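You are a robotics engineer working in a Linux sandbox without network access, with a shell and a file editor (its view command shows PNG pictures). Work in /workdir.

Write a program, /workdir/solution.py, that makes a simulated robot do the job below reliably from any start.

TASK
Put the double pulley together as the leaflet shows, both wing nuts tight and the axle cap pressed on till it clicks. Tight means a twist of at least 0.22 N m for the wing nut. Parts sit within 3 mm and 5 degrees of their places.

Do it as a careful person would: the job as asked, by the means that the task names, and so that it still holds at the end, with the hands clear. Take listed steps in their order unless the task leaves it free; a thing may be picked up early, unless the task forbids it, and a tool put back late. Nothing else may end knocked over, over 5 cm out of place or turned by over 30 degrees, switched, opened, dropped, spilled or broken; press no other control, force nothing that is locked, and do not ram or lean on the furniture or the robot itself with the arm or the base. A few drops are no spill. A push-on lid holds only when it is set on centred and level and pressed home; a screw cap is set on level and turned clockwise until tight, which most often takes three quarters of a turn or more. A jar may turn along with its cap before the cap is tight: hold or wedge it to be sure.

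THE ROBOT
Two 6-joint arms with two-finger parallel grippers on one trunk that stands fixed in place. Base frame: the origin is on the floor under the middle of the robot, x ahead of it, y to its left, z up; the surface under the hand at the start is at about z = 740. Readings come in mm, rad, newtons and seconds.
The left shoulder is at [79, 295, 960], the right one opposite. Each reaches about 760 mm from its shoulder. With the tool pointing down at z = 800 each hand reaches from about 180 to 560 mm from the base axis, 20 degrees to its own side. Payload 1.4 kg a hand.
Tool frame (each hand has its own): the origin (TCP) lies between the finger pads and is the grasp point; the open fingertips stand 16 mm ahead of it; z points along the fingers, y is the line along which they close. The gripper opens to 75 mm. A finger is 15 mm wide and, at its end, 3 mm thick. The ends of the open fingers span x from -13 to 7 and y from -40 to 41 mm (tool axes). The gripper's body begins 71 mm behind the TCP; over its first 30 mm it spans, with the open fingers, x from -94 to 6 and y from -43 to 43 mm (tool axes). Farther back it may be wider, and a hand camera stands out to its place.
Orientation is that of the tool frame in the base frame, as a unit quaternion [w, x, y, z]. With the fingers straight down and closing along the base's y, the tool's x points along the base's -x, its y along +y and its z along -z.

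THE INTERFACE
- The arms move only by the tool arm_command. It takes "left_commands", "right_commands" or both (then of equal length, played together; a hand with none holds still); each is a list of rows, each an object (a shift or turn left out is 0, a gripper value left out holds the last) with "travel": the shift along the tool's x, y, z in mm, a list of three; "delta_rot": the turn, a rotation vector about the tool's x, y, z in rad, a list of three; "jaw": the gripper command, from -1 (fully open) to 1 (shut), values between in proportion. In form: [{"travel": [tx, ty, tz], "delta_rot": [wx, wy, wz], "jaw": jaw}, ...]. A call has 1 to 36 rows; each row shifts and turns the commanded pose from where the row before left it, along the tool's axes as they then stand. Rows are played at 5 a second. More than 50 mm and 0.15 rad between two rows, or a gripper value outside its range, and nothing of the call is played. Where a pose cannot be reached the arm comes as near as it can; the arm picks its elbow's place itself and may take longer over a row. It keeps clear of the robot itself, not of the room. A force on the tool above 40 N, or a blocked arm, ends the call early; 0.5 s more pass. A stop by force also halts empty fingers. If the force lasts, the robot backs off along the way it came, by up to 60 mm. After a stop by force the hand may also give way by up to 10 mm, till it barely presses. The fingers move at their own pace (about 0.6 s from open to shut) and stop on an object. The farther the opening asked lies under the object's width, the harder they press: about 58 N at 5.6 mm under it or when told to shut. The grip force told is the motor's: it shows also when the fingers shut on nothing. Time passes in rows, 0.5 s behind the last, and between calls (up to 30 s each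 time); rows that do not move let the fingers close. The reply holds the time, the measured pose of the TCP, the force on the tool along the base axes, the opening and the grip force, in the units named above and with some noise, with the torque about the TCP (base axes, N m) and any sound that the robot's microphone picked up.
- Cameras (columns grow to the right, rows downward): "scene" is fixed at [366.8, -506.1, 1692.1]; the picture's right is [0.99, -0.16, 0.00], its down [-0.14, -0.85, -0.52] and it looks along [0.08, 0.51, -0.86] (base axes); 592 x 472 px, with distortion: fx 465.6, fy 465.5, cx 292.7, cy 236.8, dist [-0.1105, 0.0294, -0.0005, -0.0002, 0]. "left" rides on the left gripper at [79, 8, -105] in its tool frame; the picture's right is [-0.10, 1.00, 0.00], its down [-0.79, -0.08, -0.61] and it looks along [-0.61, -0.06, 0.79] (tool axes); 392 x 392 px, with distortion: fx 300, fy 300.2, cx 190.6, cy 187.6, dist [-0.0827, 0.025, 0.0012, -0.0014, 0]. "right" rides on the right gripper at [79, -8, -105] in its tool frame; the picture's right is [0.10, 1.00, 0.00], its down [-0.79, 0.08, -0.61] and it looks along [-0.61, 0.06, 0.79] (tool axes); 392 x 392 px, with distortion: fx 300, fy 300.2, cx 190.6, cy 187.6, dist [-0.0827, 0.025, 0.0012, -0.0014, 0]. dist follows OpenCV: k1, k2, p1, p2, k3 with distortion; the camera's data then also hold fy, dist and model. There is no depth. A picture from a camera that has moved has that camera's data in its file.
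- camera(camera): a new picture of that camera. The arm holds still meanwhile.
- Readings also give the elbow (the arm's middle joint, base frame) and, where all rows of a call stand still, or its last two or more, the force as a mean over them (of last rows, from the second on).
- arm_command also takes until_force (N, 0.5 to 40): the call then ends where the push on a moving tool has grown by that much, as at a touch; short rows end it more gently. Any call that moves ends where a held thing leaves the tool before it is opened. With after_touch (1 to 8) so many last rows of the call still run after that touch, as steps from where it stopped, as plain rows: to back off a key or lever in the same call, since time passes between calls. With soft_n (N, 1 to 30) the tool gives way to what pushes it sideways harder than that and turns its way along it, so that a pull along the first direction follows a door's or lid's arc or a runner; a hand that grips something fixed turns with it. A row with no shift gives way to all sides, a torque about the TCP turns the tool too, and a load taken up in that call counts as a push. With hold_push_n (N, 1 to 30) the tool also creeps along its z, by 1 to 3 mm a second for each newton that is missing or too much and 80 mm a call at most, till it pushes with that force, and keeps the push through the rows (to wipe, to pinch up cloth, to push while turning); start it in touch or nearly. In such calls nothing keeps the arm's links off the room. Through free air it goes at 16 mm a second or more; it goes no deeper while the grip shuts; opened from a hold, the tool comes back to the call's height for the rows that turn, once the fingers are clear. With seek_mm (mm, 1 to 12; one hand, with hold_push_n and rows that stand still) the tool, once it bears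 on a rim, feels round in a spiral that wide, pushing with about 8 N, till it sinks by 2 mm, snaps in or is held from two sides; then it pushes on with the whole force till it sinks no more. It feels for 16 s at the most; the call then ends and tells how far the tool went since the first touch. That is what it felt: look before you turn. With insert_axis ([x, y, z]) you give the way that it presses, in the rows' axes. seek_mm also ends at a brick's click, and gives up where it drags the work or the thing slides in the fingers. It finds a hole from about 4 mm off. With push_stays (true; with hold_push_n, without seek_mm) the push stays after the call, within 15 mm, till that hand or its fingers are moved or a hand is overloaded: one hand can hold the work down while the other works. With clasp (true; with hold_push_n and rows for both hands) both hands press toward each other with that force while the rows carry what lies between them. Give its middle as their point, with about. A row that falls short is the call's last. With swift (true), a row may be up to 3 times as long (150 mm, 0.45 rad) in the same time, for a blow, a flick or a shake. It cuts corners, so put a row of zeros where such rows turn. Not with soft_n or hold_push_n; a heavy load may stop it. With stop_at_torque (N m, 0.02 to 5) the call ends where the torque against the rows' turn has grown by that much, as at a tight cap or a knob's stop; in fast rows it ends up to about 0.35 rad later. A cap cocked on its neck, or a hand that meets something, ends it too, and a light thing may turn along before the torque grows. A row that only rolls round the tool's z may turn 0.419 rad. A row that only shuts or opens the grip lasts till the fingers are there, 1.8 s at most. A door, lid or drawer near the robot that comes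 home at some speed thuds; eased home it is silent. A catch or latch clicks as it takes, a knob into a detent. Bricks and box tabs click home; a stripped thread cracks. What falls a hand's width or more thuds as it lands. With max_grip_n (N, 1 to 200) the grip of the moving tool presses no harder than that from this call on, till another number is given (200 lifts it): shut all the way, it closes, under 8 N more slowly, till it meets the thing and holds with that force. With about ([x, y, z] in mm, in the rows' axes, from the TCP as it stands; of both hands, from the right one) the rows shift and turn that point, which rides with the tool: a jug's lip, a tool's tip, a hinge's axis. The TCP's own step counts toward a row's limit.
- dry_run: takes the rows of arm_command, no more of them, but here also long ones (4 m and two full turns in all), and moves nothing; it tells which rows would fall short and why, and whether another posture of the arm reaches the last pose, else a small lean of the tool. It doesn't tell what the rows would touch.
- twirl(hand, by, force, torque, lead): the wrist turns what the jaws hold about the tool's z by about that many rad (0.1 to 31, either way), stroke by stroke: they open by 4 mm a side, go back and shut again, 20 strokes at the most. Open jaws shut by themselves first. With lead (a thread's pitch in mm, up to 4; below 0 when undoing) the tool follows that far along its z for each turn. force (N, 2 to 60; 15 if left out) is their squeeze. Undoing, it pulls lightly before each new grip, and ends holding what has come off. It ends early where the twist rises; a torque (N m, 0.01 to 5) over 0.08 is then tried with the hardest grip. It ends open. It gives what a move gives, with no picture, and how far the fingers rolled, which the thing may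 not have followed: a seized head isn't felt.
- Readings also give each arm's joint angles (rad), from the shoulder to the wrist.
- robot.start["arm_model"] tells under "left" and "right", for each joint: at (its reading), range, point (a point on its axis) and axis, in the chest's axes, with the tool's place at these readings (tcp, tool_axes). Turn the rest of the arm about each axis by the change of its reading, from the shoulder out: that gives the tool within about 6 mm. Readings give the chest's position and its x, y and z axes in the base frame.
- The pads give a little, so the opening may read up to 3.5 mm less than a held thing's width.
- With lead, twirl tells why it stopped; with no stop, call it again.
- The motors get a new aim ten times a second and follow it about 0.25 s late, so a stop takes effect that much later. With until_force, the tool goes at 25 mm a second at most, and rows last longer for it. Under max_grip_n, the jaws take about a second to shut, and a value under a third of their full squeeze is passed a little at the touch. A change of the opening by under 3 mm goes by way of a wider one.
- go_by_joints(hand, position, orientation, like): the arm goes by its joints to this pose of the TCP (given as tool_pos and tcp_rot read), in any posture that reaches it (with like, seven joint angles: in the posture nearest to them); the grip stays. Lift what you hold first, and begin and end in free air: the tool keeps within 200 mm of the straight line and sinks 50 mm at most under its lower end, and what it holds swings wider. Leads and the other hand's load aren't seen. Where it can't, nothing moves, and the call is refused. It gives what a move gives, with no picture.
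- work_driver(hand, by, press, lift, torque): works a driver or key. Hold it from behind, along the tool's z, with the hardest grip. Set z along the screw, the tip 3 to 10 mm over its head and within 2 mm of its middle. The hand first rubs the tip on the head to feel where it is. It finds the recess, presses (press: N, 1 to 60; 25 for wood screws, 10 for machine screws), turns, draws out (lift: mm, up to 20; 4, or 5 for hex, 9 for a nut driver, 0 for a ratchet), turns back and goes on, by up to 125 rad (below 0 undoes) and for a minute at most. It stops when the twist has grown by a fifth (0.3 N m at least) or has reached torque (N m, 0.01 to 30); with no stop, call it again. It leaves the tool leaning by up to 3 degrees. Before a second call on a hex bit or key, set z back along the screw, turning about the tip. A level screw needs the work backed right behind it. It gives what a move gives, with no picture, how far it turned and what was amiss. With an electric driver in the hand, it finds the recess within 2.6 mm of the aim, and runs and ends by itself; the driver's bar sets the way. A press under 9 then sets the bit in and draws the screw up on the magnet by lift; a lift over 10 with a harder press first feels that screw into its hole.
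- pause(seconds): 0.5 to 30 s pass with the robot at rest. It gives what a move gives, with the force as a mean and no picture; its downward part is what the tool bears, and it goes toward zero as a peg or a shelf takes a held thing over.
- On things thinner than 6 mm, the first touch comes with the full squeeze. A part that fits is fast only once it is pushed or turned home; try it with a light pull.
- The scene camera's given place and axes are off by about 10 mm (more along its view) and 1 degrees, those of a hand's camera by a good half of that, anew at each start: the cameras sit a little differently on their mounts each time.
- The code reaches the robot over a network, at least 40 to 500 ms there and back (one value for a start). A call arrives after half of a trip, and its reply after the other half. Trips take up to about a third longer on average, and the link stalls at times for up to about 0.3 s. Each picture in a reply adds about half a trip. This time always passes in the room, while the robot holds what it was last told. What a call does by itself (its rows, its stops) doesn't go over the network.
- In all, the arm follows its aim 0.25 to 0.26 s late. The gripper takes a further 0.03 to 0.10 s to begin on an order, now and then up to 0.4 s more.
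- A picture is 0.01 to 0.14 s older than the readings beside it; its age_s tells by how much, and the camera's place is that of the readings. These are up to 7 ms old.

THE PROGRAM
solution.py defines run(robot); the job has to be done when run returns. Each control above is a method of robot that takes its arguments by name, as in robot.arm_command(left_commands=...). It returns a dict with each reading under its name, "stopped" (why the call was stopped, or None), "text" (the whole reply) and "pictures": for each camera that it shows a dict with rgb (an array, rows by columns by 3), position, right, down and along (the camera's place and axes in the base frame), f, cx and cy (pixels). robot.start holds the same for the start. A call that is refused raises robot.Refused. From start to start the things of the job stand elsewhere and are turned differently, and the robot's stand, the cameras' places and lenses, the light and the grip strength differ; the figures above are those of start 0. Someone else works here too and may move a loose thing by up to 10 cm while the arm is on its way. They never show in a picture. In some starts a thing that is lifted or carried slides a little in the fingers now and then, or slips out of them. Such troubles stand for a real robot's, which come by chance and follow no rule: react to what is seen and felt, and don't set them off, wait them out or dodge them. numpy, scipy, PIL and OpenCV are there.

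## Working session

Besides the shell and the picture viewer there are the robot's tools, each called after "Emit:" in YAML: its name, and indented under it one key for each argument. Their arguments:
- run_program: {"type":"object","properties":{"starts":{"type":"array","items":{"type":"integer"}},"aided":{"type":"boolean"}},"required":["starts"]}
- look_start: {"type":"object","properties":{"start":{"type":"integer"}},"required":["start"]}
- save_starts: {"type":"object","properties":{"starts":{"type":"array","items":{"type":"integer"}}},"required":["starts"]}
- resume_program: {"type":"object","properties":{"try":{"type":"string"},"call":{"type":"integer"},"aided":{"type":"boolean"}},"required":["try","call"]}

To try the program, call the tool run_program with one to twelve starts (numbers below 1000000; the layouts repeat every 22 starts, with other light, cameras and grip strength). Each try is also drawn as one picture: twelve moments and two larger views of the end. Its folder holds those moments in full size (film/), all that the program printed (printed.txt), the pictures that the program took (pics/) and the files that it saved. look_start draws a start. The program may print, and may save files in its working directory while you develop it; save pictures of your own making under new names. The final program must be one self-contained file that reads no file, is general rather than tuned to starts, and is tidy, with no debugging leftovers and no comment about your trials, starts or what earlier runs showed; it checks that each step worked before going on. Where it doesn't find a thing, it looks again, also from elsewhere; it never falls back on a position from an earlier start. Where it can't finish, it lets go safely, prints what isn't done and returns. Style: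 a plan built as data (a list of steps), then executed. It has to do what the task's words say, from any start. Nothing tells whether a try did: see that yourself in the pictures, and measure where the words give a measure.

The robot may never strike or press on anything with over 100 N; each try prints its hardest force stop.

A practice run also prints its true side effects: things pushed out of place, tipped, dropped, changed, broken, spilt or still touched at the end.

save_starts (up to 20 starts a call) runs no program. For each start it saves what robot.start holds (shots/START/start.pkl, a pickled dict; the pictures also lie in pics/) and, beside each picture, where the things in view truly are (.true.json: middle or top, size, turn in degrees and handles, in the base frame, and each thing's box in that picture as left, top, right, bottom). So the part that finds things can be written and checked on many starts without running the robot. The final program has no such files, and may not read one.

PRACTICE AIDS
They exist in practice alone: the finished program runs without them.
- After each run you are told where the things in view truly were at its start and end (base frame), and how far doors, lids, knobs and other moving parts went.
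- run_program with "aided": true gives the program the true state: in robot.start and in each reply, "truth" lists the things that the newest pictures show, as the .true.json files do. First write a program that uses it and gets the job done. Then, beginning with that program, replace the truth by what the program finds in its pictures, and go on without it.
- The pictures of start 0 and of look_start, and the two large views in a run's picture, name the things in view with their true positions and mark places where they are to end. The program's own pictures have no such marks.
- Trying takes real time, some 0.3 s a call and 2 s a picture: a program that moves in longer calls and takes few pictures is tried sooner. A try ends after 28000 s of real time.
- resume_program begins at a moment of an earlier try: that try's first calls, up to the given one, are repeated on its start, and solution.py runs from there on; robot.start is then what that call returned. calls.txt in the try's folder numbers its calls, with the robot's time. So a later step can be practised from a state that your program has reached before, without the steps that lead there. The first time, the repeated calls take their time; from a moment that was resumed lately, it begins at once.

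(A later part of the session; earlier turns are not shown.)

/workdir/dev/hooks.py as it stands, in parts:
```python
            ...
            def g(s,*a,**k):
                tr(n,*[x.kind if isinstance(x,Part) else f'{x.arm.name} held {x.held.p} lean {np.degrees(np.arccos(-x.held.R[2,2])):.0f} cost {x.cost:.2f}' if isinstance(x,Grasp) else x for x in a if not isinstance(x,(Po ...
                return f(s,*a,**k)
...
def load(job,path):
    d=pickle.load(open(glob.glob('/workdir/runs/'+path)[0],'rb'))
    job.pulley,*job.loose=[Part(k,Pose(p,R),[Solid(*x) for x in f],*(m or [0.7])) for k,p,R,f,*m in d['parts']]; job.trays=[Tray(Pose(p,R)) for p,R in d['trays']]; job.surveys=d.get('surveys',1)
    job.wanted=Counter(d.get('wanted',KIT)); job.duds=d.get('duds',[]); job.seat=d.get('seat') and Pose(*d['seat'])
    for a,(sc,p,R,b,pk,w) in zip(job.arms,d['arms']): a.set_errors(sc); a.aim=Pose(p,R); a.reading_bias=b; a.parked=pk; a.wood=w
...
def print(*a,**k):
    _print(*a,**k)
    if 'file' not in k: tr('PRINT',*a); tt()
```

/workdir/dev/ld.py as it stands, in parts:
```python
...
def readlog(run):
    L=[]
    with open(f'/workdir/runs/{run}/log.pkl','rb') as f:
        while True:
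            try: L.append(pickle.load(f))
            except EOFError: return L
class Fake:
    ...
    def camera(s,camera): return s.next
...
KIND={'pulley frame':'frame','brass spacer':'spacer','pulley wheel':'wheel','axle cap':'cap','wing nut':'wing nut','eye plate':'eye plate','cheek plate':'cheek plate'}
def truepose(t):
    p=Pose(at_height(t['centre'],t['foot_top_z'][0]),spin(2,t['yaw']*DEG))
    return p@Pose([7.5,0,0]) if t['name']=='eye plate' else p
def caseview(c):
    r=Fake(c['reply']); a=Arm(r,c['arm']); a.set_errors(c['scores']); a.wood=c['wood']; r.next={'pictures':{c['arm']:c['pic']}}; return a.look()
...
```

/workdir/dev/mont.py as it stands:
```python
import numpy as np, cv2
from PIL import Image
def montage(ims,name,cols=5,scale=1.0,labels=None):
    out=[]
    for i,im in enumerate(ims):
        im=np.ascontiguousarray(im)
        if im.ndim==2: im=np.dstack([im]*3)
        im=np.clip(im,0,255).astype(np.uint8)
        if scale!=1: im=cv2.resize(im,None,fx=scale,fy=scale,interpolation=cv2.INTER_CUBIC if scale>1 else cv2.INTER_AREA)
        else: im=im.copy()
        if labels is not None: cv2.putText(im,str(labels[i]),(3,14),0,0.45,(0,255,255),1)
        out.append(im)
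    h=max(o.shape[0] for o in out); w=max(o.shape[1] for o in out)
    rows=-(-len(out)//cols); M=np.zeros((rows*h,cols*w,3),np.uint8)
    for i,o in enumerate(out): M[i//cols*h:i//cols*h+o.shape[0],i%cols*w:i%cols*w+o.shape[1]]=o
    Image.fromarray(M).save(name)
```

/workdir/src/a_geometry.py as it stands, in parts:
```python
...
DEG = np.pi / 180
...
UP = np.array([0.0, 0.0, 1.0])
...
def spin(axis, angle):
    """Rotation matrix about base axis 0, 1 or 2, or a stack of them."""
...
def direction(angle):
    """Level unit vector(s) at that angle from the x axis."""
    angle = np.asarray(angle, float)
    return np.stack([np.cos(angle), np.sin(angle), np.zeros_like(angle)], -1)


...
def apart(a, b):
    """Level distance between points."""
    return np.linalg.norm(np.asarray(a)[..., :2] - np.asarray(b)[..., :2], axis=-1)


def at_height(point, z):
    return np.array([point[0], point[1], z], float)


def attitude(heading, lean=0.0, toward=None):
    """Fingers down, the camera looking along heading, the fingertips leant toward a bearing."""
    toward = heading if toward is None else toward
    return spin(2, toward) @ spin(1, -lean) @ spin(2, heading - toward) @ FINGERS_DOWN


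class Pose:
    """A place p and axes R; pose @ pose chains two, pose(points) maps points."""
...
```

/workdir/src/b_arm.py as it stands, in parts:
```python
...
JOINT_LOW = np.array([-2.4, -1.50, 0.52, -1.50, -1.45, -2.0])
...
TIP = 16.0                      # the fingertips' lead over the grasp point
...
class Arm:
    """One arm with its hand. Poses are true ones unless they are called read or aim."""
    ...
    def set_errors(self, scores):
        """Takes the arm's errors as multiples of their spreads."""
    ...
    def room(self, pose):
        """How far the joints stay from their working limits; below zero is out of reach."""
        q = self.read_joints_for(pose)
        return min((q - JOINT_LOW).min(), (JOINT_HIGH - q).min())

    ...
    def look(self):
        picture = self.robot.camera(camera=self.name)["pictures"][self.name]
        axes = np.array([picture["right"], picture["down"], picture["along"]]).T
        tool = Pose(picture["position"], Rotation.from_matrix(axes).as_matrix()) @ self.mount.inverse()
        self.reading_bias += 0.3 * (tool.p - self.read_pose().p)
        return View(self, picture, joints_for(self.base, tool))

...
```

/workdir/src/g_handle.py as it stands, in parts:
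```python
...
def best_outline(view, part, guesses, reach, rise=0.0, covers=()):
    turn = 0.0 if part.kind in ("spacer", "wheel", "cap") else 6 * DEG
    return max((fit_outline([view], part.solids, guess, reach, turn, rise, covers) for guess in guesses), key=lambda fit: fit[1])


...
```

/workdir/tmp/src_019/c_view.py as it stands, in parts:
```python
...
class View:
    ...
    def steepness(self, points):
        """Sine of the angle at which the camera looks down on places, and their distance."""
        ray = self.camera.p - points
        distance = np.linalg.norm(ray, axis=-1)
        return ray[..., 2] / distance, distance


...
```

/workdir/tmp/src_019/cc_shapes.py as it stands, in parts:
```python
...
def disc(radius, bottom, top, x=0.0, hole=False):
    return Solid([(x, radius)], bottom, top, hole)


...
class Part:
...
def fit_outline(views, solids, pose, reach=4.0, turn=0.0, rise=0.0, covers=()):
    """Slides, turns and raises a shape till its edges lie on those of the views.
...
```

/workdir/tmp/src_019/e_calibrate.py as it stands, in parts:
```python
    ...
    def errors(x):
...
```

View /workdir/tmp/a.png

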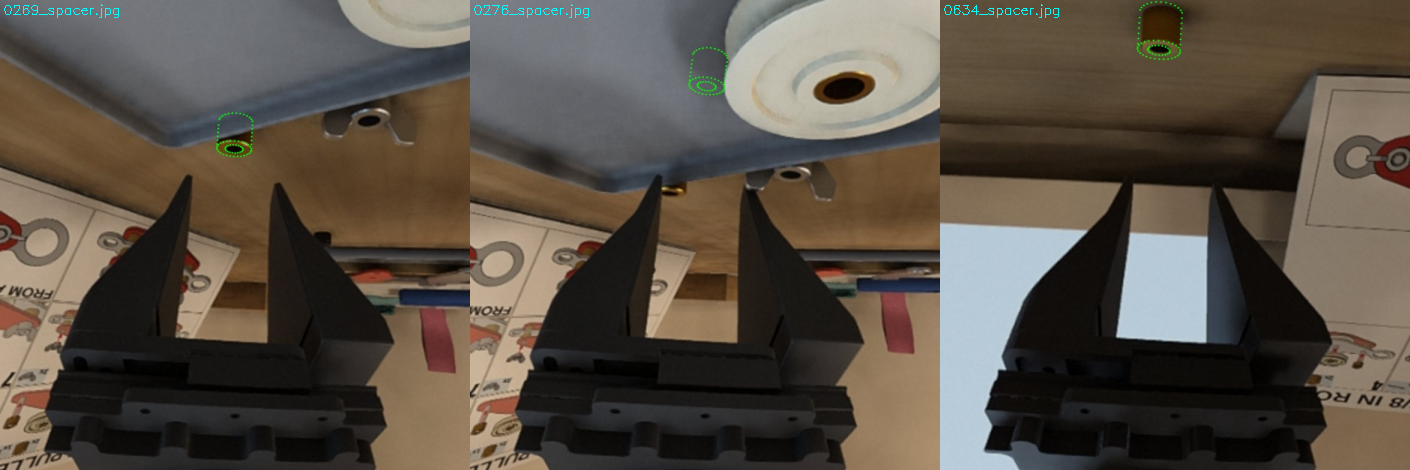

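```bash
cd /workdir; cat dev/ld.py | head -60; python - <<'E'
exec(open('/workdir/dev/ld.py').read())
s=pickle.load(open('shots/0/start.pkl','rb'))
print([j['range'] for j in s['arm_model']['right']['joints']] if 'joints' in s['arm_model']['right'] else s['arm_model']['right'])
import json
for k in range(22):
    T=json.load(open(glob.glob(f'shots/{k}/pics/*scene*.true.json')[0])); T=T if isinstance(T,list) else T.get('things',T)
    far=[(t['name'][:12],t['centre'][:2],round(min(apart(t['centre'],[60,300*s]) for s in(1,-1))),t['foot_top_z'][0]) for t in T if 'tray' not in t['name']]
    print(k,[f for f in far if f[2]>625])
E
```

```text
import sys,glob,pickle,json,os
sys.path.insert(0,'/workdir/dev')
for _f in sorted(glob.glob('/workdir/src/*.py')): exec(compile(open(_f).read(),_f,'exec'))
from mont import montage
np.set_printoptions(precision=2,suppress=True,linewidth=220)
def readlog(run):
    L=[]
    with open(f'/workdir/runs/{run}/log.pkl','rb') as f:
        while True:
            try: L.append(pickle.load(f))
            except EOFError: return L
class Fake:
    def __init__(s,start): s.start=start
    def camera(s,camera): return s.next
def loadviews(run):
    L=readlog(run); r=Fake(L[0][2]); arms={n:Arm(r,n) for n in('left','right')}; V=[]; truth=list(L[0][2].get('truth',[]))
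    for i,(n,k,x) in enumerate(L[1:]):
        for t in x.get('truth',[]):
            if not any(u['name']==t['name'] and u['centre']==t['centre'] for u in truth): truth.append(t)
        if n=='camera':
            if k['camera']=='scene': continue
            r.next=x; v=arms[k['camera']].look(); v.call=i+1; v.truth=x.get('truth'); V.append(v)
        elif 'left_tool_pos' in x:
            for a in arms.values(): a.reply=x
    for a in arms.values():
        W=[v for v in V if v.arm is a]
        if W: a.wood=wood_colour(W)
    return arms,V,truth
def marks(truth):
    M=[]
    for t in truth:
        c=np.array(t['centre']); foot,top=t['foot_top_z']; u=direction(t['yaw']*DEG); n=t['name']
        if n=='brass spacer': M.append(('spacer',at_height(c,top)))
        if n=='pulley wheel': M.append(('wheel',at_height(c,top)))
        if n=='wing nut': M.append(('nut',at_height(c,foot+11)))
        if n=='axle cap': M.append(('cap',at_height(c,top)))
        if n=='cheek plate': M+=[('cheek',at_height(c+s*u,top)) for s in(-50,0,50)]
        if n=='eye plate': M+=[('eye',at_height(c+(s+7.5)*u,top)) for s in(-50,0,50)]+[('ring',at_height(c+81.5*u,top))]
    return M
RUNS=[os.path.basename(p) for p in sorted(glob.glob('/workdir/runs/007_*'))]
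def calibrated(run):
    arms,V,truth=loadviews(run); sc,off=pickle.load(open('/workdir/tmp/scores.pkl','rb'))[run]
    for a,s in zip(arms.values(),sc): a.set_errors(s)
    for v in V: v.relocate()
    return arms,V,truth
def rgbat(v,P): return v.sample(P)
def overlay(v,solids,pose,covers=(),k=3,pad=14,col=(0,255,0)):
    P,N=visible_edges(v,solids,pose,covers); uv=v.pixels(P); lo=np.maximum(uv.min(0)-pad,0).astype(int); hi=np.minimum(uv.max(0)+pad,392).astype(int)
    im=cv2.resize(v.rgb[lo[1]:hi[1],lo[0]:hi[0]],None,fx=k,fy=k,interpolation=cv2.INTER_CUBIC)
    for u in (uv-lo+.5)*k-.5: cv2.circle(im,(int(u[0]*16),int(u[1]*16)),14,col,-1,cv2.LINE_AA,4)
    return im
KIND={'pulley frame':'frame','brass spacer':'spacer','pulley wheel':'wheel','axle cap':'cap','wing nut':'wing nut','eye plate':'eye plate','cheek plate':'cheek plate'}
def truepose(t):
    p=Pose(at_height(t['centre'],t['foot_top_z'][0]),spin(2,t['yaw']*DEG))
    return p@Pose([7.5,0,0]) if t['name']=='eye plate' else p
def caseview(c):
    r=Fake(c['reply']); a=Arm(r,c['arm']); a.set_errors(c['scores']); a.wood=c['wood']; r.next={'pictures':{c['arm']:c['pic']}}; return a.look()
def loadjob(path):
    run=path.split('/')[0]; L=readlog(run); job=Assembly(Fake(L[0][2])); d=pickle.load(open('/workdir/runs/'+path,'rb'))
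    job.pulley,*job.loose=[Part(k,Pose(p,R),[Solid(*x) for x in f],m) for k,p,R,f,m in d['parts']]; job.trays=[Tray(Pose(p,R)) for p,R in d['trays']]
{'at': [-0.39776, 0.10245, 0.0, 1.63171, 1.39225, 1.59122, -0.39078], 'range': [[-2.58309, 3.01942], [-1.53589, 2.05949], [0.0, 0.0], [0.03491, 3.05433], [-1.53589, 1.53589], [0.03491, 3.10669], [-2.05949, 2.05949]], 'point': [[60.0, -300.0, -40.9], [78.4, -307.7, 0.0], [78.4, -307.7, 0.0], [103.3, -318.2, 262.6], [335.2, -415.6, 282.0], [372.6, -431.4, 208.6], [336.4, -416.9, 172.7]], 'axis': [[0.0, 0.0, 1.0], [0.3874, 0.9219, 0.0], [0.0, 0.0, 0.0], [0.3874, 0.9219, 0.0], [0.3874, 0.9219, 0.0], [-0.9218, 0.3873, -0.0152], [0.0061, -0.0246, -0.9997]], 'slides': [False, False, False, False, False, False, False], 'tcp': [293.2, -419.8, 41.5], 'tool_axes': [[-1.0, 0.0071, -0.0063], [0.0072, 0.9997, -0.0246], [0.0061, -0.0246, -0.9997]]}
0 [('brass spacer', [727.0, -213.0], 673, 740.0)]
1 [('wing nut', [632.0, -40.0], 628, 740.0)]
2 [('wing nut', [671.0, -72.0], 652, 740.0)]
3 [('wing nut', [665.0, 1.0], 675, 740.0)]
4 [('wing nut', [629.0, -9.0], 639, 740.0)]
5 [('brass spacer', [645.0, 8.0], 654, 740.0), ('brass spacer', [678.0, -139.0], 639, 740.0)]
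6 [('brass spacer', [649.0, 27.0], 649, 740.0), ('brass spacer', [684.0, -167.0], 638, 740.0), ('axle cap', [696.0, -256.0], 638, 740.0)]
7 []
8 []
9 []
10 [('brass spacer', [704.0, -475.0], 667, 740.0)]
11 []
12 [('brass spacer', [732.0, -155.0], 687, 740.0), ('pulley wheel', [656.0, -43.0], 649, 740.0), ('brass spacer', [652.0, 66.0], 637, 740.0)]
13 [('pulley frame', [621.0, -10.0], 632, 740.0)]
14 [('brass spacer', [642.0, -52.0], 633, 740.0)]
15 []
16 []
17 [('brass spacer', [721.0, -197.0], 669, 740.0)]
18 [('brass spacer', [657.0, -22.0], 659, 740.0), ('brass spacer', [685.0, -81.0], 662, 740.0)]
19 [('pulley wheel', [716.0, -312.0], 656, 740.0), ('brass spacer', [650.0, -54.0], 639, 740.0), ('wing nut', [657.0, -10.0], 664, 740.0)]
20 []
21 []
```

```bash
cd /workdir; cat > dev/reach.py <<'E'
exec(open('/workdir/dev/ld.py').read())
def maxreach(arm,lean,b,depth=0.6,low=0.52):
    JOINT_LOW[2]=low; best=0
    for r in np.arange(620,760,1.0):
        p=at_height(arm.base.p+r*direction(b),740); axes=attitude(b,lean)
        tool=Pose(p+(TIP*np.cos(lean)+6.5*np.sin(lean))*UP-depth*TIP*at_height(axes[:,2],0),axes)
        if arm.room(tool)>0: best=r
    return best
start=pickle.load(open('shots/0/start.pkl','rb'))
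rows=[]
for f in sorted(glob.glob('runs/01[89]_start*/ck_9[01].pkl'))+sorted(glob.glob('runs/01[89]_start*/ck_8[89].pkl')):
    d=pickle.load(open(f,'rb')); o=[]
    for n,(sc,*_) in zip(('left','right'),d['arms']):
        a=Arm(Fake(start),n); a.set_errors(sc); b=-0.3*a.side
        o+=[maxreach(a,51*DEG,b),maxreach(a,51*DEG,b,low=0.33),(a.true_base.p-a.base.p).round(),np.degrees(a.errors['zero'][1:4]).round(1)]
    print(f[5:16],*o)
E
python dev/reach.py
```

```text
018_start0/ 706.0 711.0 [11.  2.  1.] [0.3 0.9 1.4] 674.0 678.0 [-25.   3.  -0.] [-0.2  0.1 -5.3]
018_start1/ 712.0 717.0 [18.  6.  1.] [0.3 1.  3.3] 711.0 715.0 [15. -2. -4.] [ 0.2 -0.   3.9]
018_start10 705.0 710.0 [ 8. -3. -3.] [-0.1  0.3  2.2] 701.0 705.0 [ 5. -1. -1.] [0.1 0.3 0.5]
018_start11 709.0 714.0 [12. -2. -3.] [-0.3  1.   1.9] 684.0 688.0 [-15.   6.   4.] [ 0.2  0.5 -4. ]
018_start12 707.0 712.0 [10. -3.  3.] [0.4 1.  1.4] 697.0 701.0 [-0. -2. -3.] [ 0.4 -0.6  0.8]
018_start13 702.0 706.0 [ 4. -2. -6.] [-0.4 -0.3  2. ] 694.0 699.0 [-3.  1. -0.] [ 0.2  0.5 -0.8]
018_start14 692.0 696.0 [-6. -3.  1.] [-0.   0.6 -1.8] 699.0 704.0 [ 3.  0. -1.] [0.2 0.2 0.6]
018_start17 711.0 716.0 [15. -2.  1.] [0.2 1.2 2.2] 708.0 713.0 [11.  4. -5.] [-0.4  0.5  2.4]
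018_start3/ 697.0 702.0 [ 1. -0.  4.] [ 0.3  0.9 -0.6] 697.0 702.0 [ 2. -5.  1.] [ 0.3  1.1 -0.9]
018_start5/ 695.0 699.0 [-2. -1.  2.] [ 0.2  0.9 -1.1] 696.0 701.0 [-1.  3. -3.] [-0.1  0.4 -0.5]
018_start6/ 702.0 707.0 [7. 2. 1.] [0.1 1.  0.6] 681.0 685.0 [-18.   6.   1.] [-0.2  0.7 -4.8]
018_start8/ 705.0 710.0 [ 8. -4. -2.] [-0.   0.9  1.7] 680.0 684.0 [-18.  -3.  -0.] [ 0.  -0.5 -3.7]
019_start0/ 706.0 711.0 [10.  1. -1.] [0.3 0.4 2.1] 674.0 678.0 [-25.   3.  -0.] [-0.3 -0.  -5. ]
019_start15 691.0 696.0 [-5.  4.  2.] [ 0.2  0.2 -1.7] 698.0 703.0 [-1.  7. -2.] [0.  0.3 0.2]
019_start16 703.0 708.0 [8. 1. 1.] [-0.   1.1  0.6] 703.0 708.0 [ 6.  2. -0.] [-0.1  0.9  0.8]
019_start18 692.0 697.0 [-4.  3. -1.] [ 0.   0.3 -1. ] 698.0 703.0 [ 1.  3. -0.] [0.3 0.3 0. ]
019_start19 696.0 701.0 [-1. -3.  0.] [ 0.1  0.4 -0.1] 709.0 713.0 [12.  0. -8.] [-0.2 -0.2  3.5]
019_start2/ 701.0 706.0 [ 5.  1. -3.] [-0.2  0.9  0.7] 692.0 697.0 [-6.  5. -1.] [-0.3  0.4 -1.6]
019_start20 676.0 680.0 [-23.  -2.  -2.] [-0.1 -0.7 -3.8] 696.0 701.0 [-1.  1. -1.] [ 0.4  0.  -0.4]
019_start21 714.0 719.0 [16. -5. -4.] [-0.1  0.1  3.8] 705.0 710.0 [8. 3. 2.] [0.5 1.  1. ]
019_start26 696.0 701.0 [0. 1. 2.] [ 0.2  0.7 -0.6] 708.0 713.0 [12. -1. -3.] [0.3 0.2 2.8]
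019_start34 706.0 711.0 [ 9. -4. -0.] [0.3 0.8 1.6] 697.0 701.0 [-0. -1. -3.] [ 0.4 -0.5  0.5]
019_start7/ 695.0 700.0 [1. 6. 3.] [ 0.5  0.8 -1. ] 685.0 689.0 [-13.   3.   1.] [ 0.1 -0.  -2.7]
019_start9/ 711.0 715.0 [14. -2.  0.] [0.1 0.9 2.5] 702.0 706.0 [ 4.  3. -1.] [0.1 0.3 0.7]
```

```bash
cd /workdir; tail -8 dev/ld.py | cut -c1-260; cat dev/cases.py | cut -c1-220; cat > dev/far.py <<'E'
exec(open('/workdir/dev/ld.py').read())
import re
for d in sorted(glob.glob('runs/01[89]_start*')):
    run=d[5:]; T=open(d+'/trace.txt').read().split('\n'); L=None
    for i,l in enumerate(T):
        m=re.match(r'\[(\d+) \S+ pick_up (.*) (left|right) held \[.*\] lean (\d+)',l)
        if not m or int(m.group(4))<25 or m.group(2) in('frame','eye plate','cheek plate'): continue
        kind,side,lean=m.group(2),m.group(3),int(m.group(4))
        f=next((x for x in T[i+1:i+9] if ' fit ' in x),None)
        if not f: continue
        L=L or readlog(run); n=int(re.match(r'\[(\d+)',f).group(1)); g=re.search(r'\[([-\d. ]+)\] (\S+) d \[([-\d. ]+)\]',f[8:])
        prior=np.array(g.group(1).split(),float)-np.array(g.group(3).split(),float)
        ck=pickle.load(open(max([c for c in glob.glob(d+'/ck_*.pkl') if int(c.split('_')[-1][:-4])<=n],key=lambda c:int(c.split('_')[-1][:-4])),'rb'))
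        r=Fake(L[n][2]); a=Arm(r,side); sc,_,_,b,_,w=ck['arms'][side=='right']; a.set_errors(sc); a.wood=w; r.next=L[n][2]; v=a.look()
        tt=[t for t in L[n][2]['truth'] if KIND.get(t['name'])==kind and apart(t['centre'],prior)<15]
        if not tt: continue
        P=truepose(tt[0]); u=at_height(P.p-v.camera.p,0); u/=np.linalg.norm(u); part=Part(kind,Pose(prior,P.R))
        out=[]
        for rise,reach in ((0,(10,5)),(6,(10,5))):
            p,s=best_outline(v,part,[part.pose],reach,rise); out+=['%5.1f z%4.1f s%.2f'%((p.p-P.p)@u,p.p[2]-P.p[2],s)]
        res=next((x for x in T[i+1:i+20] if re.search(r' pick_up 2 ',x)),'')
        print(run[2:],n,kind[:6],side[0],lean,'el%.0f'%np.degrees(np.arcsin(v.steepness(P.p+10*UP)[0])),'r%.0f'%apart(P.p,a.base.p),'prior %5.1f'%((prior-P.p)@u),'|',' | '.join(out),res[-7:])
E
python dev/far.py
```

```text
    return p@Pose([7.5,0,0]) if t['name']=='eye plate' else p
def caseview(c):
    r=Fake(c['reply']); a=Arm(r,c['arm']); a.set_errors(c['scores']); a.wood=c['wood']; r.next={'pictures':{c['arm']:c['pic']}}; return a.look()
def loadjob(path):
    run=path.split('/')[0]; L=readlog(run); job=Assembly(Fake(L[0][2])); d=pickle.load(open('/workdir/runs/'+path,'rb'))
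    job.pulley,*job.loose=[Part(k,Pose(p,R),[Solid(*x) for x in f],m) for k,p,R,f,m in d['parts']]; job.trays=[Tray(Pose(p,R)) for p,R in d['trays']]
    for a,(sc,p,R,b,pk,w) in zip(job.arms,d['arms']): a.set_errors(sc); a.wood=w
    return job
# collects the views of a run with the state at that time -> tmp/cases_RUN.pkl
exec(open('/workdir/dev/ld.py').read())
import re
def vec(s): return np.array(list(map(float,s.split())))
out=[]
for d in sorted(glob.glob(f'/workdir/runs/{sys.argv[1]}_*'),key=lambda d:int(d.split('start')[-1])):
    run=os.path.basename(d); L=readlog(run)
    C=sorted((int(f.split('_')[-1][:-4]),f) for f in glob.glob(d+'/ck_*.pkl')); C=[(n,pickle.load(open(f,'rb'))) for n,f in C]
    held=None; frame=None; seen=set(); step=None; width={}
    def case(n,**k):
        name,kw,x=L[n]; ck=[c for m,c in C if m<n][-1]; i=int(kw['camera']=='right')
        rep=[r for _,_,r in L[:n] if 'left_width' in r][-1]
        pk=ck['parts'][0]
        out.append(dict(run=run,n=n,arm=kw['camera'],pic=x['pictures'][kw['camera']],reply={k:v for k,v in rep.items() if k not in('pictures','truth')},scores=ck['arms'][i][0],wood=ck['arms'][i][5],fitted=pk[3],truth=x.g
    for l in open(d+'/trace.txt'):
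        m=re.match(r'\[(\d+) ',l)
        if not m: continue
        n=int(m.group(1))
        if '] STEP' in l: step=l.split('STEP ')[1].strip()
        m=re.search(r'find_post (.*?) (left|right) held \[(.*?)\]',l)
        if m: held=(m.group(1),vec(m.group(3)),n)
        if 'slide_down' in l or 'PRINT' in l or 'NUT' in l: held=None
        m=re.search(r'fit (.*?) \[(.*?)\] (\S+) d \[(.*?)\] (\S+) s=(\S+)',l)
        if m and m.group(1)=='frame': frame=(vec(m.group(2)),float(m.group(3)))
        if m and held and m.group(1)==held[0] and n not in seen: seen.add(n); case(n,what='held',kind=held[0],held=held[1],pick=held[2],yaw=float(m.group(3))-float(m.group(5)),old=(vec(m.group(2)),float(m.group(6))))
        if '] NUT' in l: case(n,what='nut',frame=frame,said=l.split('NUT ')[1].strip())
pickle.dump(out,open(f'/workdir/tmp/cases_{sys.argv[1]}.pkl','wb')); print(len(out))Traceback (most recent call last):
  File "/workdir/dev/far.py", line 14, in <module>
    r=Fake(L[n][2]); a=Arm(r,side); sc,_,_,b,_,w=ck['arms'][side=='right']; a.set_errors(sc); a.wood=w; r.next=L[n][2]; v=a.look()
                       ~~~^^^^^^^^
  File "/workdir/src/b_arm.py", line 87, in __init__
    self.aim = self.read_pose()
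               ~~~~~~~~~~~~~~^^
  File "/workdir/src/b_arm.py", line 123, in read_pose
    w, x, y, z = self.reply[f"{self.name}_tcp_rot"]
                 ~~~~~~~~~~^^^^^^^^^^^^^^^^^^^^^^^^
KeyError: 'left_tcp_rot'
```

```bash
cd /workdir; sed -i "s/r=Fake(L\[n\]\[2\]);/r=Fake(L[n-1][2]);/" dev/far.py; python dev/far.py
```

```text
8_start1 539 wing n l 43 el28 r665 prior   1.3 |  -1.0 z 0.0 s0.49 |   6.5 z-3.7 s0.58  14.7  
8_start10 585 spacer r 25 el39 r579 prior   0.3 |  -0.5 z 0.0 s0.59 |   4.3 z-3.7 s0.64  14.7  
8_start11 279 wheel r 25 el43 r573 prior  -0.0 |  -0.0 z 0.0 s0.64 |   1.4 z-1.3 s0.70  50.5  
8_start12 154 spacer l 38 el29 r637 prior  -1.3 |  -3.0 z 0.0 s0.54 |   4.6 z-4.2 s0.69  14.8  
8_start12 399 spacer r 51 el19 r687 prior  -1.0 |  -1.5 z 0.0 s0.35 |   2.7 z-1.3 s0.36  14.0  
8_start12 405 spacer r 47 el22 r687 prior  -7.1 |  -6.0 z 0.0 s0.51 |   3.3 z-3.6 s0.62  14.0  
8_start12 463 wheel l 51 el20 r688 prior   2.1 |  -2.5 z 0.0 s0.49 |   3.8 z-2.3 s0.56  49.6  
8_start13 274 spacer r 32 el35 r614 prior  -1.4 |  -2.9 z 0.0 s0.61 |   4.5 z-5.1 s0.67  14.0  
8_start13 322 spacer r 25 el41 r561 prior  -0.7 |  -0.3 z 0.0 s0.61 |   5.3 z-5.3 s0.76  14.0  
8_start13 459 wing n r 32 el35 r565 prior   0.2 |   0.6 z 0.0 s0.55 |   1.4 z-0.5 s0.55  14.4  
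8_start14 109 spacer r 25 el41 r589 prior  -1.0 |  -2.0 z 0.0 s0.61 |   2.3 z-3.8 s0.71  14.8  
8_start14 161 spacer r 38 el29 r633 prior  -1.6 |  -5.4 z 0.0 s0.42 |   1.9 z-3.7 s0.51  14.1  
8_start14 257 spacer r 32 el34 r601 prior  -2.0 |  -2.6 z 0.0 s0.60 |   1.8 z-3.0 s0.67  14.4  
8_start14 295 spacer r 25 el40 r569 prior  -1.2 |  -1.3 z 0.0 s0.71 |   2.6 z-3.4 s0.81  14.8  
8_start14 386 wing n r 25 el41 r579 prior  -0.2 |  -0.3 z 0.0 s0.54 |  -1.8 z 1.3 s0.54  14.4  
8_start17 247 spacer l 25 el41 r599 prior  -0.1 |   2.2 z 0.0 s0.56 |   7.9 z-5.3 s0.71  13.9  
8_start17 294 spacer r 43 el23 r669 prior  -3.0 |  -2.4 z 0.0 s0.51 |   5.3 z-3.8 s0.63  13.9  
8_start3 232 spacer r 32 el36 r619 prior   0.4 |  -0.4 z 0.0 s0.56 |   5.6 z-4.3 s0.66  14.8  
8_start5 276 spacer l 43 el26 r654 prior  -2.0 |  -2.7 z 0.0 s0.53 |   2.9 z-3.2 s0.61  14.4  
8_start5 325 spacer r 38 el30 r639 prior  -0.2 |  -0.3 z 0.0 s0.62 |   5.2 z-3.0 s0.65  14.4  
8_start5 380 wheel l 32 el35 r593 prior  -1.5 |  -2.1 z 0.0 s0.60 |  -0.4 z-1.3 s0.69  50.8  
8_start6 206 spacer l 38 el30 r649 prior  -0.1 |  -0.5 z 0.0 s0.60 |   3.7 z-2.5 s0.71  14.0  
8_start6 253 spacer l 32 el35 r621 prior  -0.5 |   0.1 z 0.0 s0.62 |   2.7 z-1.8 s0.65  14.0  
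8_start6 363 spacer r 43 el25 r638 prior   0.6 |   2.2 z 0.0 s0.54 |   8.1 z-2.5 s0.61  14.2  
8_start6 684 cap r 43 el25 r638 prior  -6.0 |  -3.9 z 0.0 s0.42 |   2.1 z-3.8 s0.53  16.6  
8_start8 480 wheel r 25 el40 r559 prior   1.1 |   4.8 z 0.0 s0.54 |   6.0 z-1.0 s0.58  50.2  
9_start0 261 spacer l 25 el41 r596 prior   1.2 |   0.8 z 0.0 s0.71 |   4.1 z-2.8 s0.79 
9_start0 269 spacer r 38 el28 r606 prior  -2.2 |   6.2 z 0.0 s0.36 |   8.8 z-3.4 s0.37 
9_start0 276 spacer r 43 el31 r606 prior   6.1 |  14.0 z 0.0 s0.20 |  -5.8 z 6.0 s0.20 
9_start0 373 spacer l 51 el19 r596 prior   0.4 |  -2.0 z 0.0 s0.50 |   3.1 z-1.9 s0.56 w 0.0  
9_start0 473 spacer l 51 el20 r610 prior  -0.2 |  -1.7 z 0.0 s0.49 |   3.8 z-2.3 s0.56  13.9  
9_start0 479 spacer l 51 el19 r610 prior  -1.8 |  -5.4 z 0.0 s0.52 |   3.9 z-2.9 s0.62  13.9  
9_start0 634 spacer r 51 el24 r673 prior   0.7 |   0.9 z 0.0 s0.26 |  10.0 z-6.0 s0.31 w 0.0  
9_start15 454 wing n r 25 el44 r554 prior  -2.1 |  -1.3 z 0.0 s0.51 |  -3.3 z 1.9 s0.51  14.7  
9_start15 457 wing n r 25 el43 r554 prior  -1.4 |  -1.6 z 0.0 s0.52 |  -0.7 z-0.8 s0.52  14.7  
9_start15 502 wing n r 32 el38 r610 prior  -5.0 |  -5.8 z 0.0 s0.47 |   2.0 z-6.0 s0.49  13.9  
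9_start16 312 wheel l 32 el36 r622 prior  -0.0 |  -0.4 z 0.0 s0.59 |   1.6 z-1.3 s0.67  50.2  
9_start16 404 wing n r 32 el33 r597 prior  -0.5 |  -1.0 z 0.0 s0.47 |  -2.7 z 1.1 s0.48 
9_start16 407 wing n r 25 el38 r597 prior  -0.9 |   7.1 z 0.0 s0.35 |  -2.6 z-6.0 s0.35  14.8  
9_start16 413 wing n r 25 el36 r597 prior  -7.8 |   0.9 z 0.0 s0.37 |   5.9 z-3.9 s0.39  14.8  
9_start18 160 spacer r 43 el25 r659 prior  -1.4 |  -1.6 z 0.0 s0.48 |   5.4 z-4.0 s0.60  13.9  
9_start18 441 spacer r 43 el26 r662 prior  -1.8 |  -2.1 z 0.0 s0.47 |   5.5 z-4.5 s0.60  14.9  
9_start18 484 wheel r 32 el35 r620 prior  -1.1 |  -4.0 z 0.0 s0.45 |   0.0 z-2.5 s0.61  50.8  
9_start19 149 spacer l 32 el36 r615 prior  -2.4 |  -1.9 z 0.0 s0.60 |   3.7 z-3.9 s0.68  14.3  
9_start19 316 spacer r 38 el32 r639 prior  -0.8 |  -2.0 z 0.0 s0.56 |   5.1 z-4.0 s0.71  15.0  
9_start19 359 wheel r 38 el30 r656 prior  -0.2 |   1.9 z 0.0 s0.47 |   5.0 z-1.5 s0.56  50.8  
9_start19 442 wing n r 43 el26 r664 prior  -0.5 |  -2.5 z 0.0 s0.50 |   5.9 z-4.2 s0.52  14.7  
9_start19 626 cap r 32 el29 r604 prior  -1.6 |   8.1 z 0.0 s0.38 |  13.2 z-6.0 s0.48  16.8  
9_start2 237 spacer l 32 el36 r625 prior  -1.4 |  -4.0 z 0.0 s0.50 |   4.5 z-6.0 s0.67  14.0  
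9_start2 285 spacer r 25 el40 r562 prior  -0.2 |   0.7 z 0.0 s0.70 |   4.4 z-3.2 s0.77  14.0  
9_start2 393 wing n l 32 el37 r582 prior   0.7 |   1.3 z 0.0 s0.49 |  -2.0 z 2.4 s0.51  13.6  
9_start2 435 wing n r 43 el22 r652 prior  -0.5 |   1.0 z 0.0 s0.43 |   7.2 z-2.5 s0.43  14.7  
9_start21 166 wheel r 25 el42 r581 prior  -1.5 |  -2.7 z 0.0 s0.48 |  -0.6 z-2.2 s0.72  50.2  
9_start26 147 spacer r 25 el42 r577 prior   0.7 |   0.3 z 0.0 s0.55 |   5.6 z-4.5 s0.67  14.6  
9_start26 476 wing n l 47 el21 r647 prior   0.2 |  -0.2 z 0.0 s0.58 |   2.7 z-1.0 s0.60  14.8  
9_start34 260 spacer l 38 el31 r637 prior  -2.3 |  -5.8 z 0.0 s0.40 |   4.4 z-5.8 s0.55  13.8  
9_start34 266 spacer l 38 el30 r637 prior  -6.2 |  -5.7 z 0.0 s0.52 |   3.9 z-5.4 s0.75  13.8  
9_start34 1122 spacer r 51 el16 r687 prior  -2.3 | -11.2 z 0.0 s0.32 |   6.0 z-3.5 s0.38  13.8  
9_start34 1129 spacer r 47 el19 r687 prior  -7.9 |  -8.1 z 0.0 s0.47 |   1.7 z-3.1 s0.58  13.8  
9_start34 1176 wheel l 51 el18 r688 prior  -0.0 |  -7.0 z 0.0 s0.43 |   6.5 z-4.2 s0.48  48.9  
9_start7 129 spacer r 32 el34 r425 prior   0.0 |  -0.3 z 0.0 s0.62 |   2.9 z-2.7 s0.64  14.1  
9_start7 200 wheel r 32 el35 r581 prior  -1.4 |  -1.2 z 0.0 s0.60 |   0.0 z-1.0 s0.62  50.5  
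9_start7 618 wheel l 32 el40 r606 prior   0.6 |   0.2 z 0.0 s0.46 |   2.3 z-2.0 s0.73  49.6  
9_start7 847 wing n r 38 el28 r600 prior  -0.1 |   4.3 z 0.0 s0.42 |   3.3 z-2.3 s0.43  13.9  
9_start9 155 spacer r 25 el43 r567 prior   0.4 |  -0.9 z 0.0 s0.59 |   4.7 z-5.0 s0.67  14.4  
9_start9 317 spacer r 32 el38 r615 prior  -0.2 |  -0.9 z 0.0 s0.58 |   4.7 z-4.3 s0.65  14.1  
9_start9 454 wing n r 25 el44 r567 prior  -0.1 |  -1.3 z 0.0 s0.48 |   2.6 z-3.6 s0.50  14.1  
```

```bash
cd /workdir; cat > dev/far2.py <<'E'
exec(open('/workdir/dev/ld.py').read())
import re
rows=[]
for d in sorted(glob.glob('runs/01[89]_start*')):
    run=d[5:]; T=open(d+'/trace.txt').read().split('\n'); L=None
    for i,l in enumerate(T):
        m=re.match(r'\[(\d+) \S+ pick_up (.*) (left|right) held (\[.*\]) lean (\d+)',l)
        if not m or int(m.group(5))<38 or m.group(2) in('frame','eye plate','cheek plate'): continue
        kind,side,lean=m.group(2),m.group(3),int(m.group(5))
        f=next((x for x in T[i+1:i+9] if ' fit ' in x),None)
        L=L or readlog(run); n=int(re.match(r'\[(\d+)',f).group(1))
        j=next(k for k in range(i+1,i+30) if re.search(r'pick_up |PRINT',T[k])); closed=' pick_up 2 ' in T[j]
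        g=re.search(r'\d+ \[([-\d. ]+)\] h(\S+)',T[j if closed else j-1][8:])
        if not g: print(run,n,'no descent'); continue
        p=np.array(g.group(1).split(),float); h=float(g.group(2))*DEG
        t=min((t for t in L[n][2]['truth'] if KIND.get(t['name'])==kind),key=lambda t:apart(t['centre'],p)); P=truepose(t)
        print(run[2:],n,kind[:6],side[0],lean,m.group(4),'ahead %.1f'%((P.p-p)@direction(h)),'high %.1f'%(p[2]-P.p[2]-16*np.cos(lean*DEG)-6.5*np.sin(lean*DEG)),T[j][-7:] if closed else 'not closed')
E
python dev/far2.py; cat dev/dims.py | head -30 | cut -c1-200
```

```text
8_start1 539 wing n l 43 [ 6.22  0.   16.27] ahead 5.1 high -0.4  14.7  
8_start12 154 spacer l 38 [ 5.57  0.   16.73] ahead 6.6 high -0.9  14.8  
8_start12 399 spacer r 51 [ 7.06  0.   15.31] ahead 10.8 high 11.4 not closed
8_start12 405 spacer r 47 [ 6.67  0.   15.82] ahead 9.3 high -1.9  14.0  
8_start12 463 wheel l 51 [ 7.06  0.   15.31] ahead 7.0 high -1.2  49.6  
8_start14 161 spacer r 38 [ 5.57 -0.   16.73] ahead 9.7 high -1.3  14.1  
8_start17 294 spacer r 43 [ 6.22  0.   16.27] ahead 4.5 high -1.1  13.9  
8_start5 276 spacer l 43 [ 6.22  0.   16.27] ahead 6.6 high -0.5  14.4  
8_start5 325 spacer r 38 [ 5.57  0.   16.73] ahead 4.7 high -0.7  14.4  
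8_start6 206 spacer l 38 [ 5.57  0.   16.73] ahead 4.1 high 0.6  14.0  
8_start6 363 spacer r 43 [ 6.22  0.   16.27] ahead 1.6 high 5.0  14.2  
8_start6 684 cap r 43 [ 6.22  0.   16.27] ahead 3.6 high -0.7  16.6  
9_start0 269 spacer r 38 [ 5.57  0.   16.73] ahead -7.2 high 14.1 not closed
019_start0 276 no descent
9_start0 373 spacer l 51 [ 3.53 -0.   19.66] ahead 14.0 high 4.7 w 0.0  
9_start0 473 spacer l 51 [ 3.53  0.   19.66] ahead 13.5 high 6.5 not closed
9_start0 479 spacer l 51 [ 3.53  0.   19.66] ahead 13.5 high 5.2  13.9  
9_start0 634 spacer r 51 [ 3.53  0.   19.66] ahead 17.3 high -0.3 w 0.0  
9_start18 160 spacer r 43 [ 6.22  0.   16.27] ahead 7.5 high -1.9  13.9  
9_start18 441 spacer r 43 [ 6.22 -0.   16.27] ahead 6.7 high -1.8  14.9  
9_start19 316 spacer r 38 [ 5.57  0.   16.73] ahead 6.2 high -1.7  15.0  
9_start19 359 wheel r 38 [ 5.57  0.   16.73] ahead 0.7 high -0.3  50.8  
9_start19 442 wing n r 43 [ 6.22 -0.   16.27] ahead 8.3 high -1.9  14.7  
9_start2 435 wing n r 43 [ 6.22  0.   16.27] ahead -0.5 high 0.2  14.7  
9_start26 476 wing n l 47 [ 6.67 -0.   15.82] ahead 6.8 high 0.5  14.8  
9_start34 260 spacer l 38 [ 5.57  0.   16.73] ahead 9.3 high 11.2 not closed
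9_start34 266 spacer l 38 [ 5.57  0.   16.73] ahead 12.5 high 2.7  13.8  
9_start34 1122 spacer r 51 [ 7.06  0.   15.31] ahead 12.5 high 10.2 not closed
9_start34 1129 spacer r 47 [ 6.67 -0.   15.82] ahead 11.4 high -2.2  13.8  
9_start34 1176 wheel l 51 [ 3.53  0.   19.66] ahead 16.1 high -2.6  48.9  
9_start7 847 wing n r 38 [ 5.57 -0.   16.73] ahead 1.3 high -0.0  13.9  
exec(open('/workdir/dev/ld.py').read())
# radial edge profiles round the plates' holes and rings
acc={}
for run in RUNS[:8]:
    arms,V,truth=calibrated(run)
    for name in('eye plate','cheek plate'):
        t=[t for t in truth if t['name']==name][0]; p=truepose(t)
        W=sorted([v for v in V if v.shows(p.p[None]).all()],key=lambda v:v.steepness(p.p)[1]/v.steepness(p.p)[0]**2)[:3]
        for v in W:
            q,s=fit_outline([v],SHAPES[name][:4],p,5,4*DEG,rise=3)
            for i,so in enumerate(SHAPES[name]):
                P,N=so.edges(q.inverse()(v.camera.p)); P=q(P); N=N@q.R.T
                PP,NN=visible_edges(v,SHAPES[name],q,()); 
                k=np.array([np.linalg.norm(PP-x,axis=1).min()<1e-6 for x in P])
                if k.sum()<0.6*len(so.points): continue
                off=np.arange(-4,4,0.05); st=edge_strength(v,P[k],N[k],off); w=np.abs(off)<2.5
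                e=off[w][st[:,w].argmax(1)]; n=N[k]@q.R
                A=np.c_[n[:,:2],np.ones(len(n))]; wt=np.ones(len(e))
                for _ in range(5): f=np.linalg.lstsq(A*wt[:,None],e*wt,rcond=None)[0]; wt=1/np.hypot(1,(e-A@f)/0.2)
                acc.setdefault((name,i),[]).append(f)
for k,f in acc.items(): print(k,SHAPES[k[0]][k[1]].circles.tolist(),len(f),np.median(f,0),np.std(f,0))
```

```bash
cd /workdir; cat > dev/dims2.py <<'E'
exec(open('/workdir/dev/ld.py').read())
import re
C=[]
for d in sorted(glob.glob('runs/01[89]_start*')):
    run=d[5:]; T=open(d+'/trace.txt').read().split('\n'); L=None
    for i,l in enumerate(T):
        m=re.match(r'\[(\d+) \S+ pick_up (.*) (left|right) held \[.*\] lean (\d+)',l)
        if not m: continue
        kind,side,lean=m.group(2),m.group(3),int(m.group(4))
        f=next((x for x in T[i+1:i+9] if ' fit ' in x),None)
        if not f: continue
        L=L or readlog(run); n=int(re.match(r'\[(\d+)',f).group(1)); g=re.search(r'\[([-\d. ]+)\] (\S+) d \[([-\d. ]+)\]',f[8:])
        got=np.array(g.group(1).split(),float); prior=got-np.array(g.group(3).split(),float)
        ck=pickle.load(open(max([c for c in glob.glob(d+'/ck_*.pkl') if int(c.split('_')[-1][:-4])<=n],key=lambda c:int(c.split('_')[-1][:-4])),'rb'))
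        tt=[t for t in L[n][2]['truth'] if KIND.get(t['name'])==kind and apart(t['centre'],prior)<15]
        if not tt: continue
        sc,_,_,b,_,w=ck['arms'][side=='right']
        C.append(dict(run=run,n=n,kind=kind,lean=lean,arm=side,pic=L[n][2]['pictures'][side],reply={k:v for k,v in L[n-1][2].items() if k not in('pictures','truth')},scores=sc,wood=w,prior=prior,got=got,yaw=float(g.group(2)),true=tt[0]))
pickle.dump(C,open('tmp/picks.pkl','wb')); print(len(C))
E
python dev/dims2.py; cat > dev/dims3.py <<'E'
exec(open('/workdir/dev/ld.py').read())
C=pickle.load(open('tmp/picks.pkl','rb'))
def test(kind,mk,grid,sel):
    cs=[c for c in C if c['kind']==kind and sel(c)][::2][:25]; V=[caseview(c) for c in cs]; res=[]
    for g in grid:
        S=mk(*g); r=[fit_outline([v],S,Pose(c['got'],spin(2,c['yaw']*DEG)),3,rise=1.5) for c,v in zip(cs,V)]
        res.append((round(np.mean([s for p,s in r]),3),g,round(np.mean([p.p[2]-c['got'][2] for (p,s),c in zip(r,cs)]),1)))
    print(kind,len(cs),'now',res[0]); print('  ',sorted(res,reverse=True)[:5])
for sel in (lambda c:c['lean']<12,lambda c:c['lean']>20):
    test('spacer',lambda R,r,h:[disc(R,0,h),disc(r,0,h,hole=True)],list(product((8,7.8,7.6,7.4),(4.15,3.95,4.35),(14,13.5))),sel)
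    test('wheel',lambda R,r,h:[disc(R,0,h),disc(r,0,h,hole=True)],list(product((26,25.8,25.6),(4.15,4.35),(13,12.5))),sel)
    test('cap',lambda R,h:[disc(R,0,h)],list(product((9,8.75,8.5,8.25),(12,11,13))),sel)
E
python dev/dims3.py
```

```text
370
spacer 25 now (np.float64(0.632), (8, 4.15, 14), np.float64(-1.3))
   [(np.float64(0.703), (7.4, 4.15, 14), np.float64(0.5)), (np.float64(0.696), (7.4, 3.95, 14), np.float64(0.8)), (np.float64(0.694), (7.6, 4.15, 14), np.float64(-1.0)), (np.float64(0.686), (7.4, 4.15, 13.5), np.float64(1.0)), (np.float64(0.684), (7.4, 4.35, 14), np.float64(-0.0))]
wheel 23 now (np.float64(0.759), (26, 4.15, 13), np.float64(-0.8))
   [(np.float64(0.77), (26, 4.15, 12.5), np.float64(-0.3)), (np.float64(0.767), (25.8, 4.15, 12.5), np.float64(0.7)), (np.float64(0.759), (26, 4.15, 13), np.float64(-0.8)), (np.float64(0.758), (25.8, 4.15, 13), np.float64(0.1)), (np.float64(0.753), (26, 4.35, 12.5), np.float64(-0.4))]
cap 8 now (np.float64(0.741), (9, 12), np.float64(-1.4))
   [(np.float64(0.768), (9, 11), np.float64(-0.9)), (np.float64(0.756), (8.75, 11), np.float64(1.2)), (np.float64(0.751), (8.75, 12), np.float64(0.2)), (np.float64(0.741), (9, 12), np.float64(-1.4)), (np.float64(0.7), (8.75, 13), np.float64(-1.2))]
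spacer 20 now (np.float64(0.585), (8, 4.15, 14), np.float64(-1.3))
   [(np.float64(0.62), (8, 3.95, 13.5), np.float64(-1.1)), (np.float64(0.619), (7.8, 3.95, 13.5), np.float64(-0.2)), (np.float64(0.615), (8, 4.15, 13.5), np.float64(-1.2)), (np.float64(0.614), (7.6, 3.95, 13.5), np.float64(0.4)), (np.float64(0.611), (7.8, 4.15, 13.5), np.float64(-0.5))]
wheel 6 now (np.float64(0.631), (26, 4.15, 13), np.float64(-0.9))
   [(np.float64(0.684), (26, 4.15, 12.5), np.float64(-0.9)), (np.float64(0.678), (25.8, 4.15, 12.5), np.float64(-0.4)), (np.float64(0.669), (26, 4.35, 12.5), np.float64(-0.9)), (np.float64(0.668), (25.6, 4.15, 12.5), np.float64(0.2)), (np.float64(0.662), (25.8, 4.35, 12.5), np.float64(-0.5))]
cap 1 now (np.float64(0.486), (9, 12), np.float64(-1.5))
   [(np.float64(0.601), (8.5, 13), np.float64(1.5)), (np.float64(0.593), (8.75, 13), np.float64(0.3)), (np.float64(0.547), (8.25, 12), np.float64(-0.6)), (np.float64(0.546), (8.25, 13), np.float64(1.5)), (np.float64(0.541), (9, 13), np.float64(-1.5))]
```

```bash
cd /workdir; cat dev/ed.py; cat dev/s10.py | cut -c1-240; grep "PRINT\|SURVEY" runs/019_start7/trace.txt | sed -E 's/ +/ /g' | grep -o "^.[0-9]* [0-9]*s. [A-Z]*\|wheel [^;]*;\|Trying.*" | tr '\n' ' '; python - <<'E'
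exec(open('/workdir/dev/ld.py').read())
L=readlog('019_start7')
for n in (80,200,330,420,510,600,618):
    for k in range(n,0,-1):
        t=L[k][2].get('truth')
        if t and L[k][0]=='camera': print(n,k,[(x['centre'],x.get('tilt')) for x in t if x['name']=='pulley wheel']); break
print([(x['name'],x['centre'],x['yaw']) for x in L[0][2]['truth']])
E
```

```text
def sub(f,a,b):
    f='/workdir/src/'+f; s=open(f).read(); assert s.count(a)==1,(f,a,s.count(a)); open(f,'w').write(s.replace(a,b))
def span(f,a,b,new):
    f='/workdir/src/'+f; s=open(f).read(); i=s.index(a); j=s.index(b,i) if b else len(s); open(f,'w').write(s[:i]+new+s[j:])
exec(open('/workdir/dev/s8.py').read().split("if __name__")[0])
for run in (RUNS+['013_start2','013_start4','013_start7','013_start9'])[int(sys.argv[1])::2]:
    arms,V,truth=surveyed(run); T=TableMap(V); found,loose=T.parts(Part('frame'))
    cap=[t['centre'] for t in truth if t['name']=='axle cap'][0]
    print(run,len(found),len(loose),*[f"{'*' if apart(p.pose.p,cap)<10 else ''}{p.pose.p[:2].astype(int)} {p.merit:.2f}" for p in loose if p.kind=='cap'],sep=' | ',flush=True)
[90 118s] SURVEY wheel [ 638 -249 744] 0 m0.81; [338 534s] PRINT Trying to put the upper wheel on the axle: no wheel is to be seen. [431 659s] SURVEY [431 659s] PRINT Trying to put the upper wheel on the axle: no wheel is to be seen. [523 792s] SURVEY [523 792s] PRINT Trying to put the upper wheel on the axle: no wheel is to be seen. [615 923s] SURVEY wheel [643 130 740] 0 m0.78; [1069 1698s] PRINT 80 80 [([642.0, 130.0, 746.0], 0), ([638.0, -247.0, 750.0], 0)]
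200 200 [([642.0, 130.0, 746.0], 0), ([639.0, -247.0, 750.0], 0)]
330 329 [([642.0, 130.0, 746.0], 0), ([289.0, -2.0, 750.0], 0)]
420 419 [([642.0, 130.0, 746.0], 0), ([289.0, -2.0, 750.0], 0)]
510 509 [([642.0, 130.0, 746.0], 0), ([289.0, -2.0, 750.0], 0)]
600 599 [([642.0, 130.0, 746.0], 0), ([289.0, -2.0, 750.0], 0)]
618 618 [([642.0, 130.0, 746.0], 0), ([289.0, -2.0, 750.0], 0)]
[('pulley frame', [417.0, 60.0, 766.0], 143.0), ('pulley wheel', [642.0, 130.0, 746.0], 177.0), ('cheek plate', [591.0, 380.0, 760.0], -91.0), ('eye plate', [486.0, 383.0, 760.0], -91.0), ('brass spacer', [430.0, -91.0, 747.0], -18.0), ('brass spacer', [556.0, -300.0, 751.0], -63.0), ('pulley wheel', [638.0, -247.0, 750.0], 180.0), ('brass spacer', [590.0, -365.0, 747.0], 84.0), ('brass spacer', [523.0, -184.0, 751.0], 112.0), ('wing nut', [448.0, -361.0, 750.0], -38.0), ('wing nut', [653.0, -389.0, 750.0], 112.0), ('axle cap', [297.0, -114.0, 747.0], 160.0), ('plate tray', [541.0, 376.0, 749.0], -91.0)]
```

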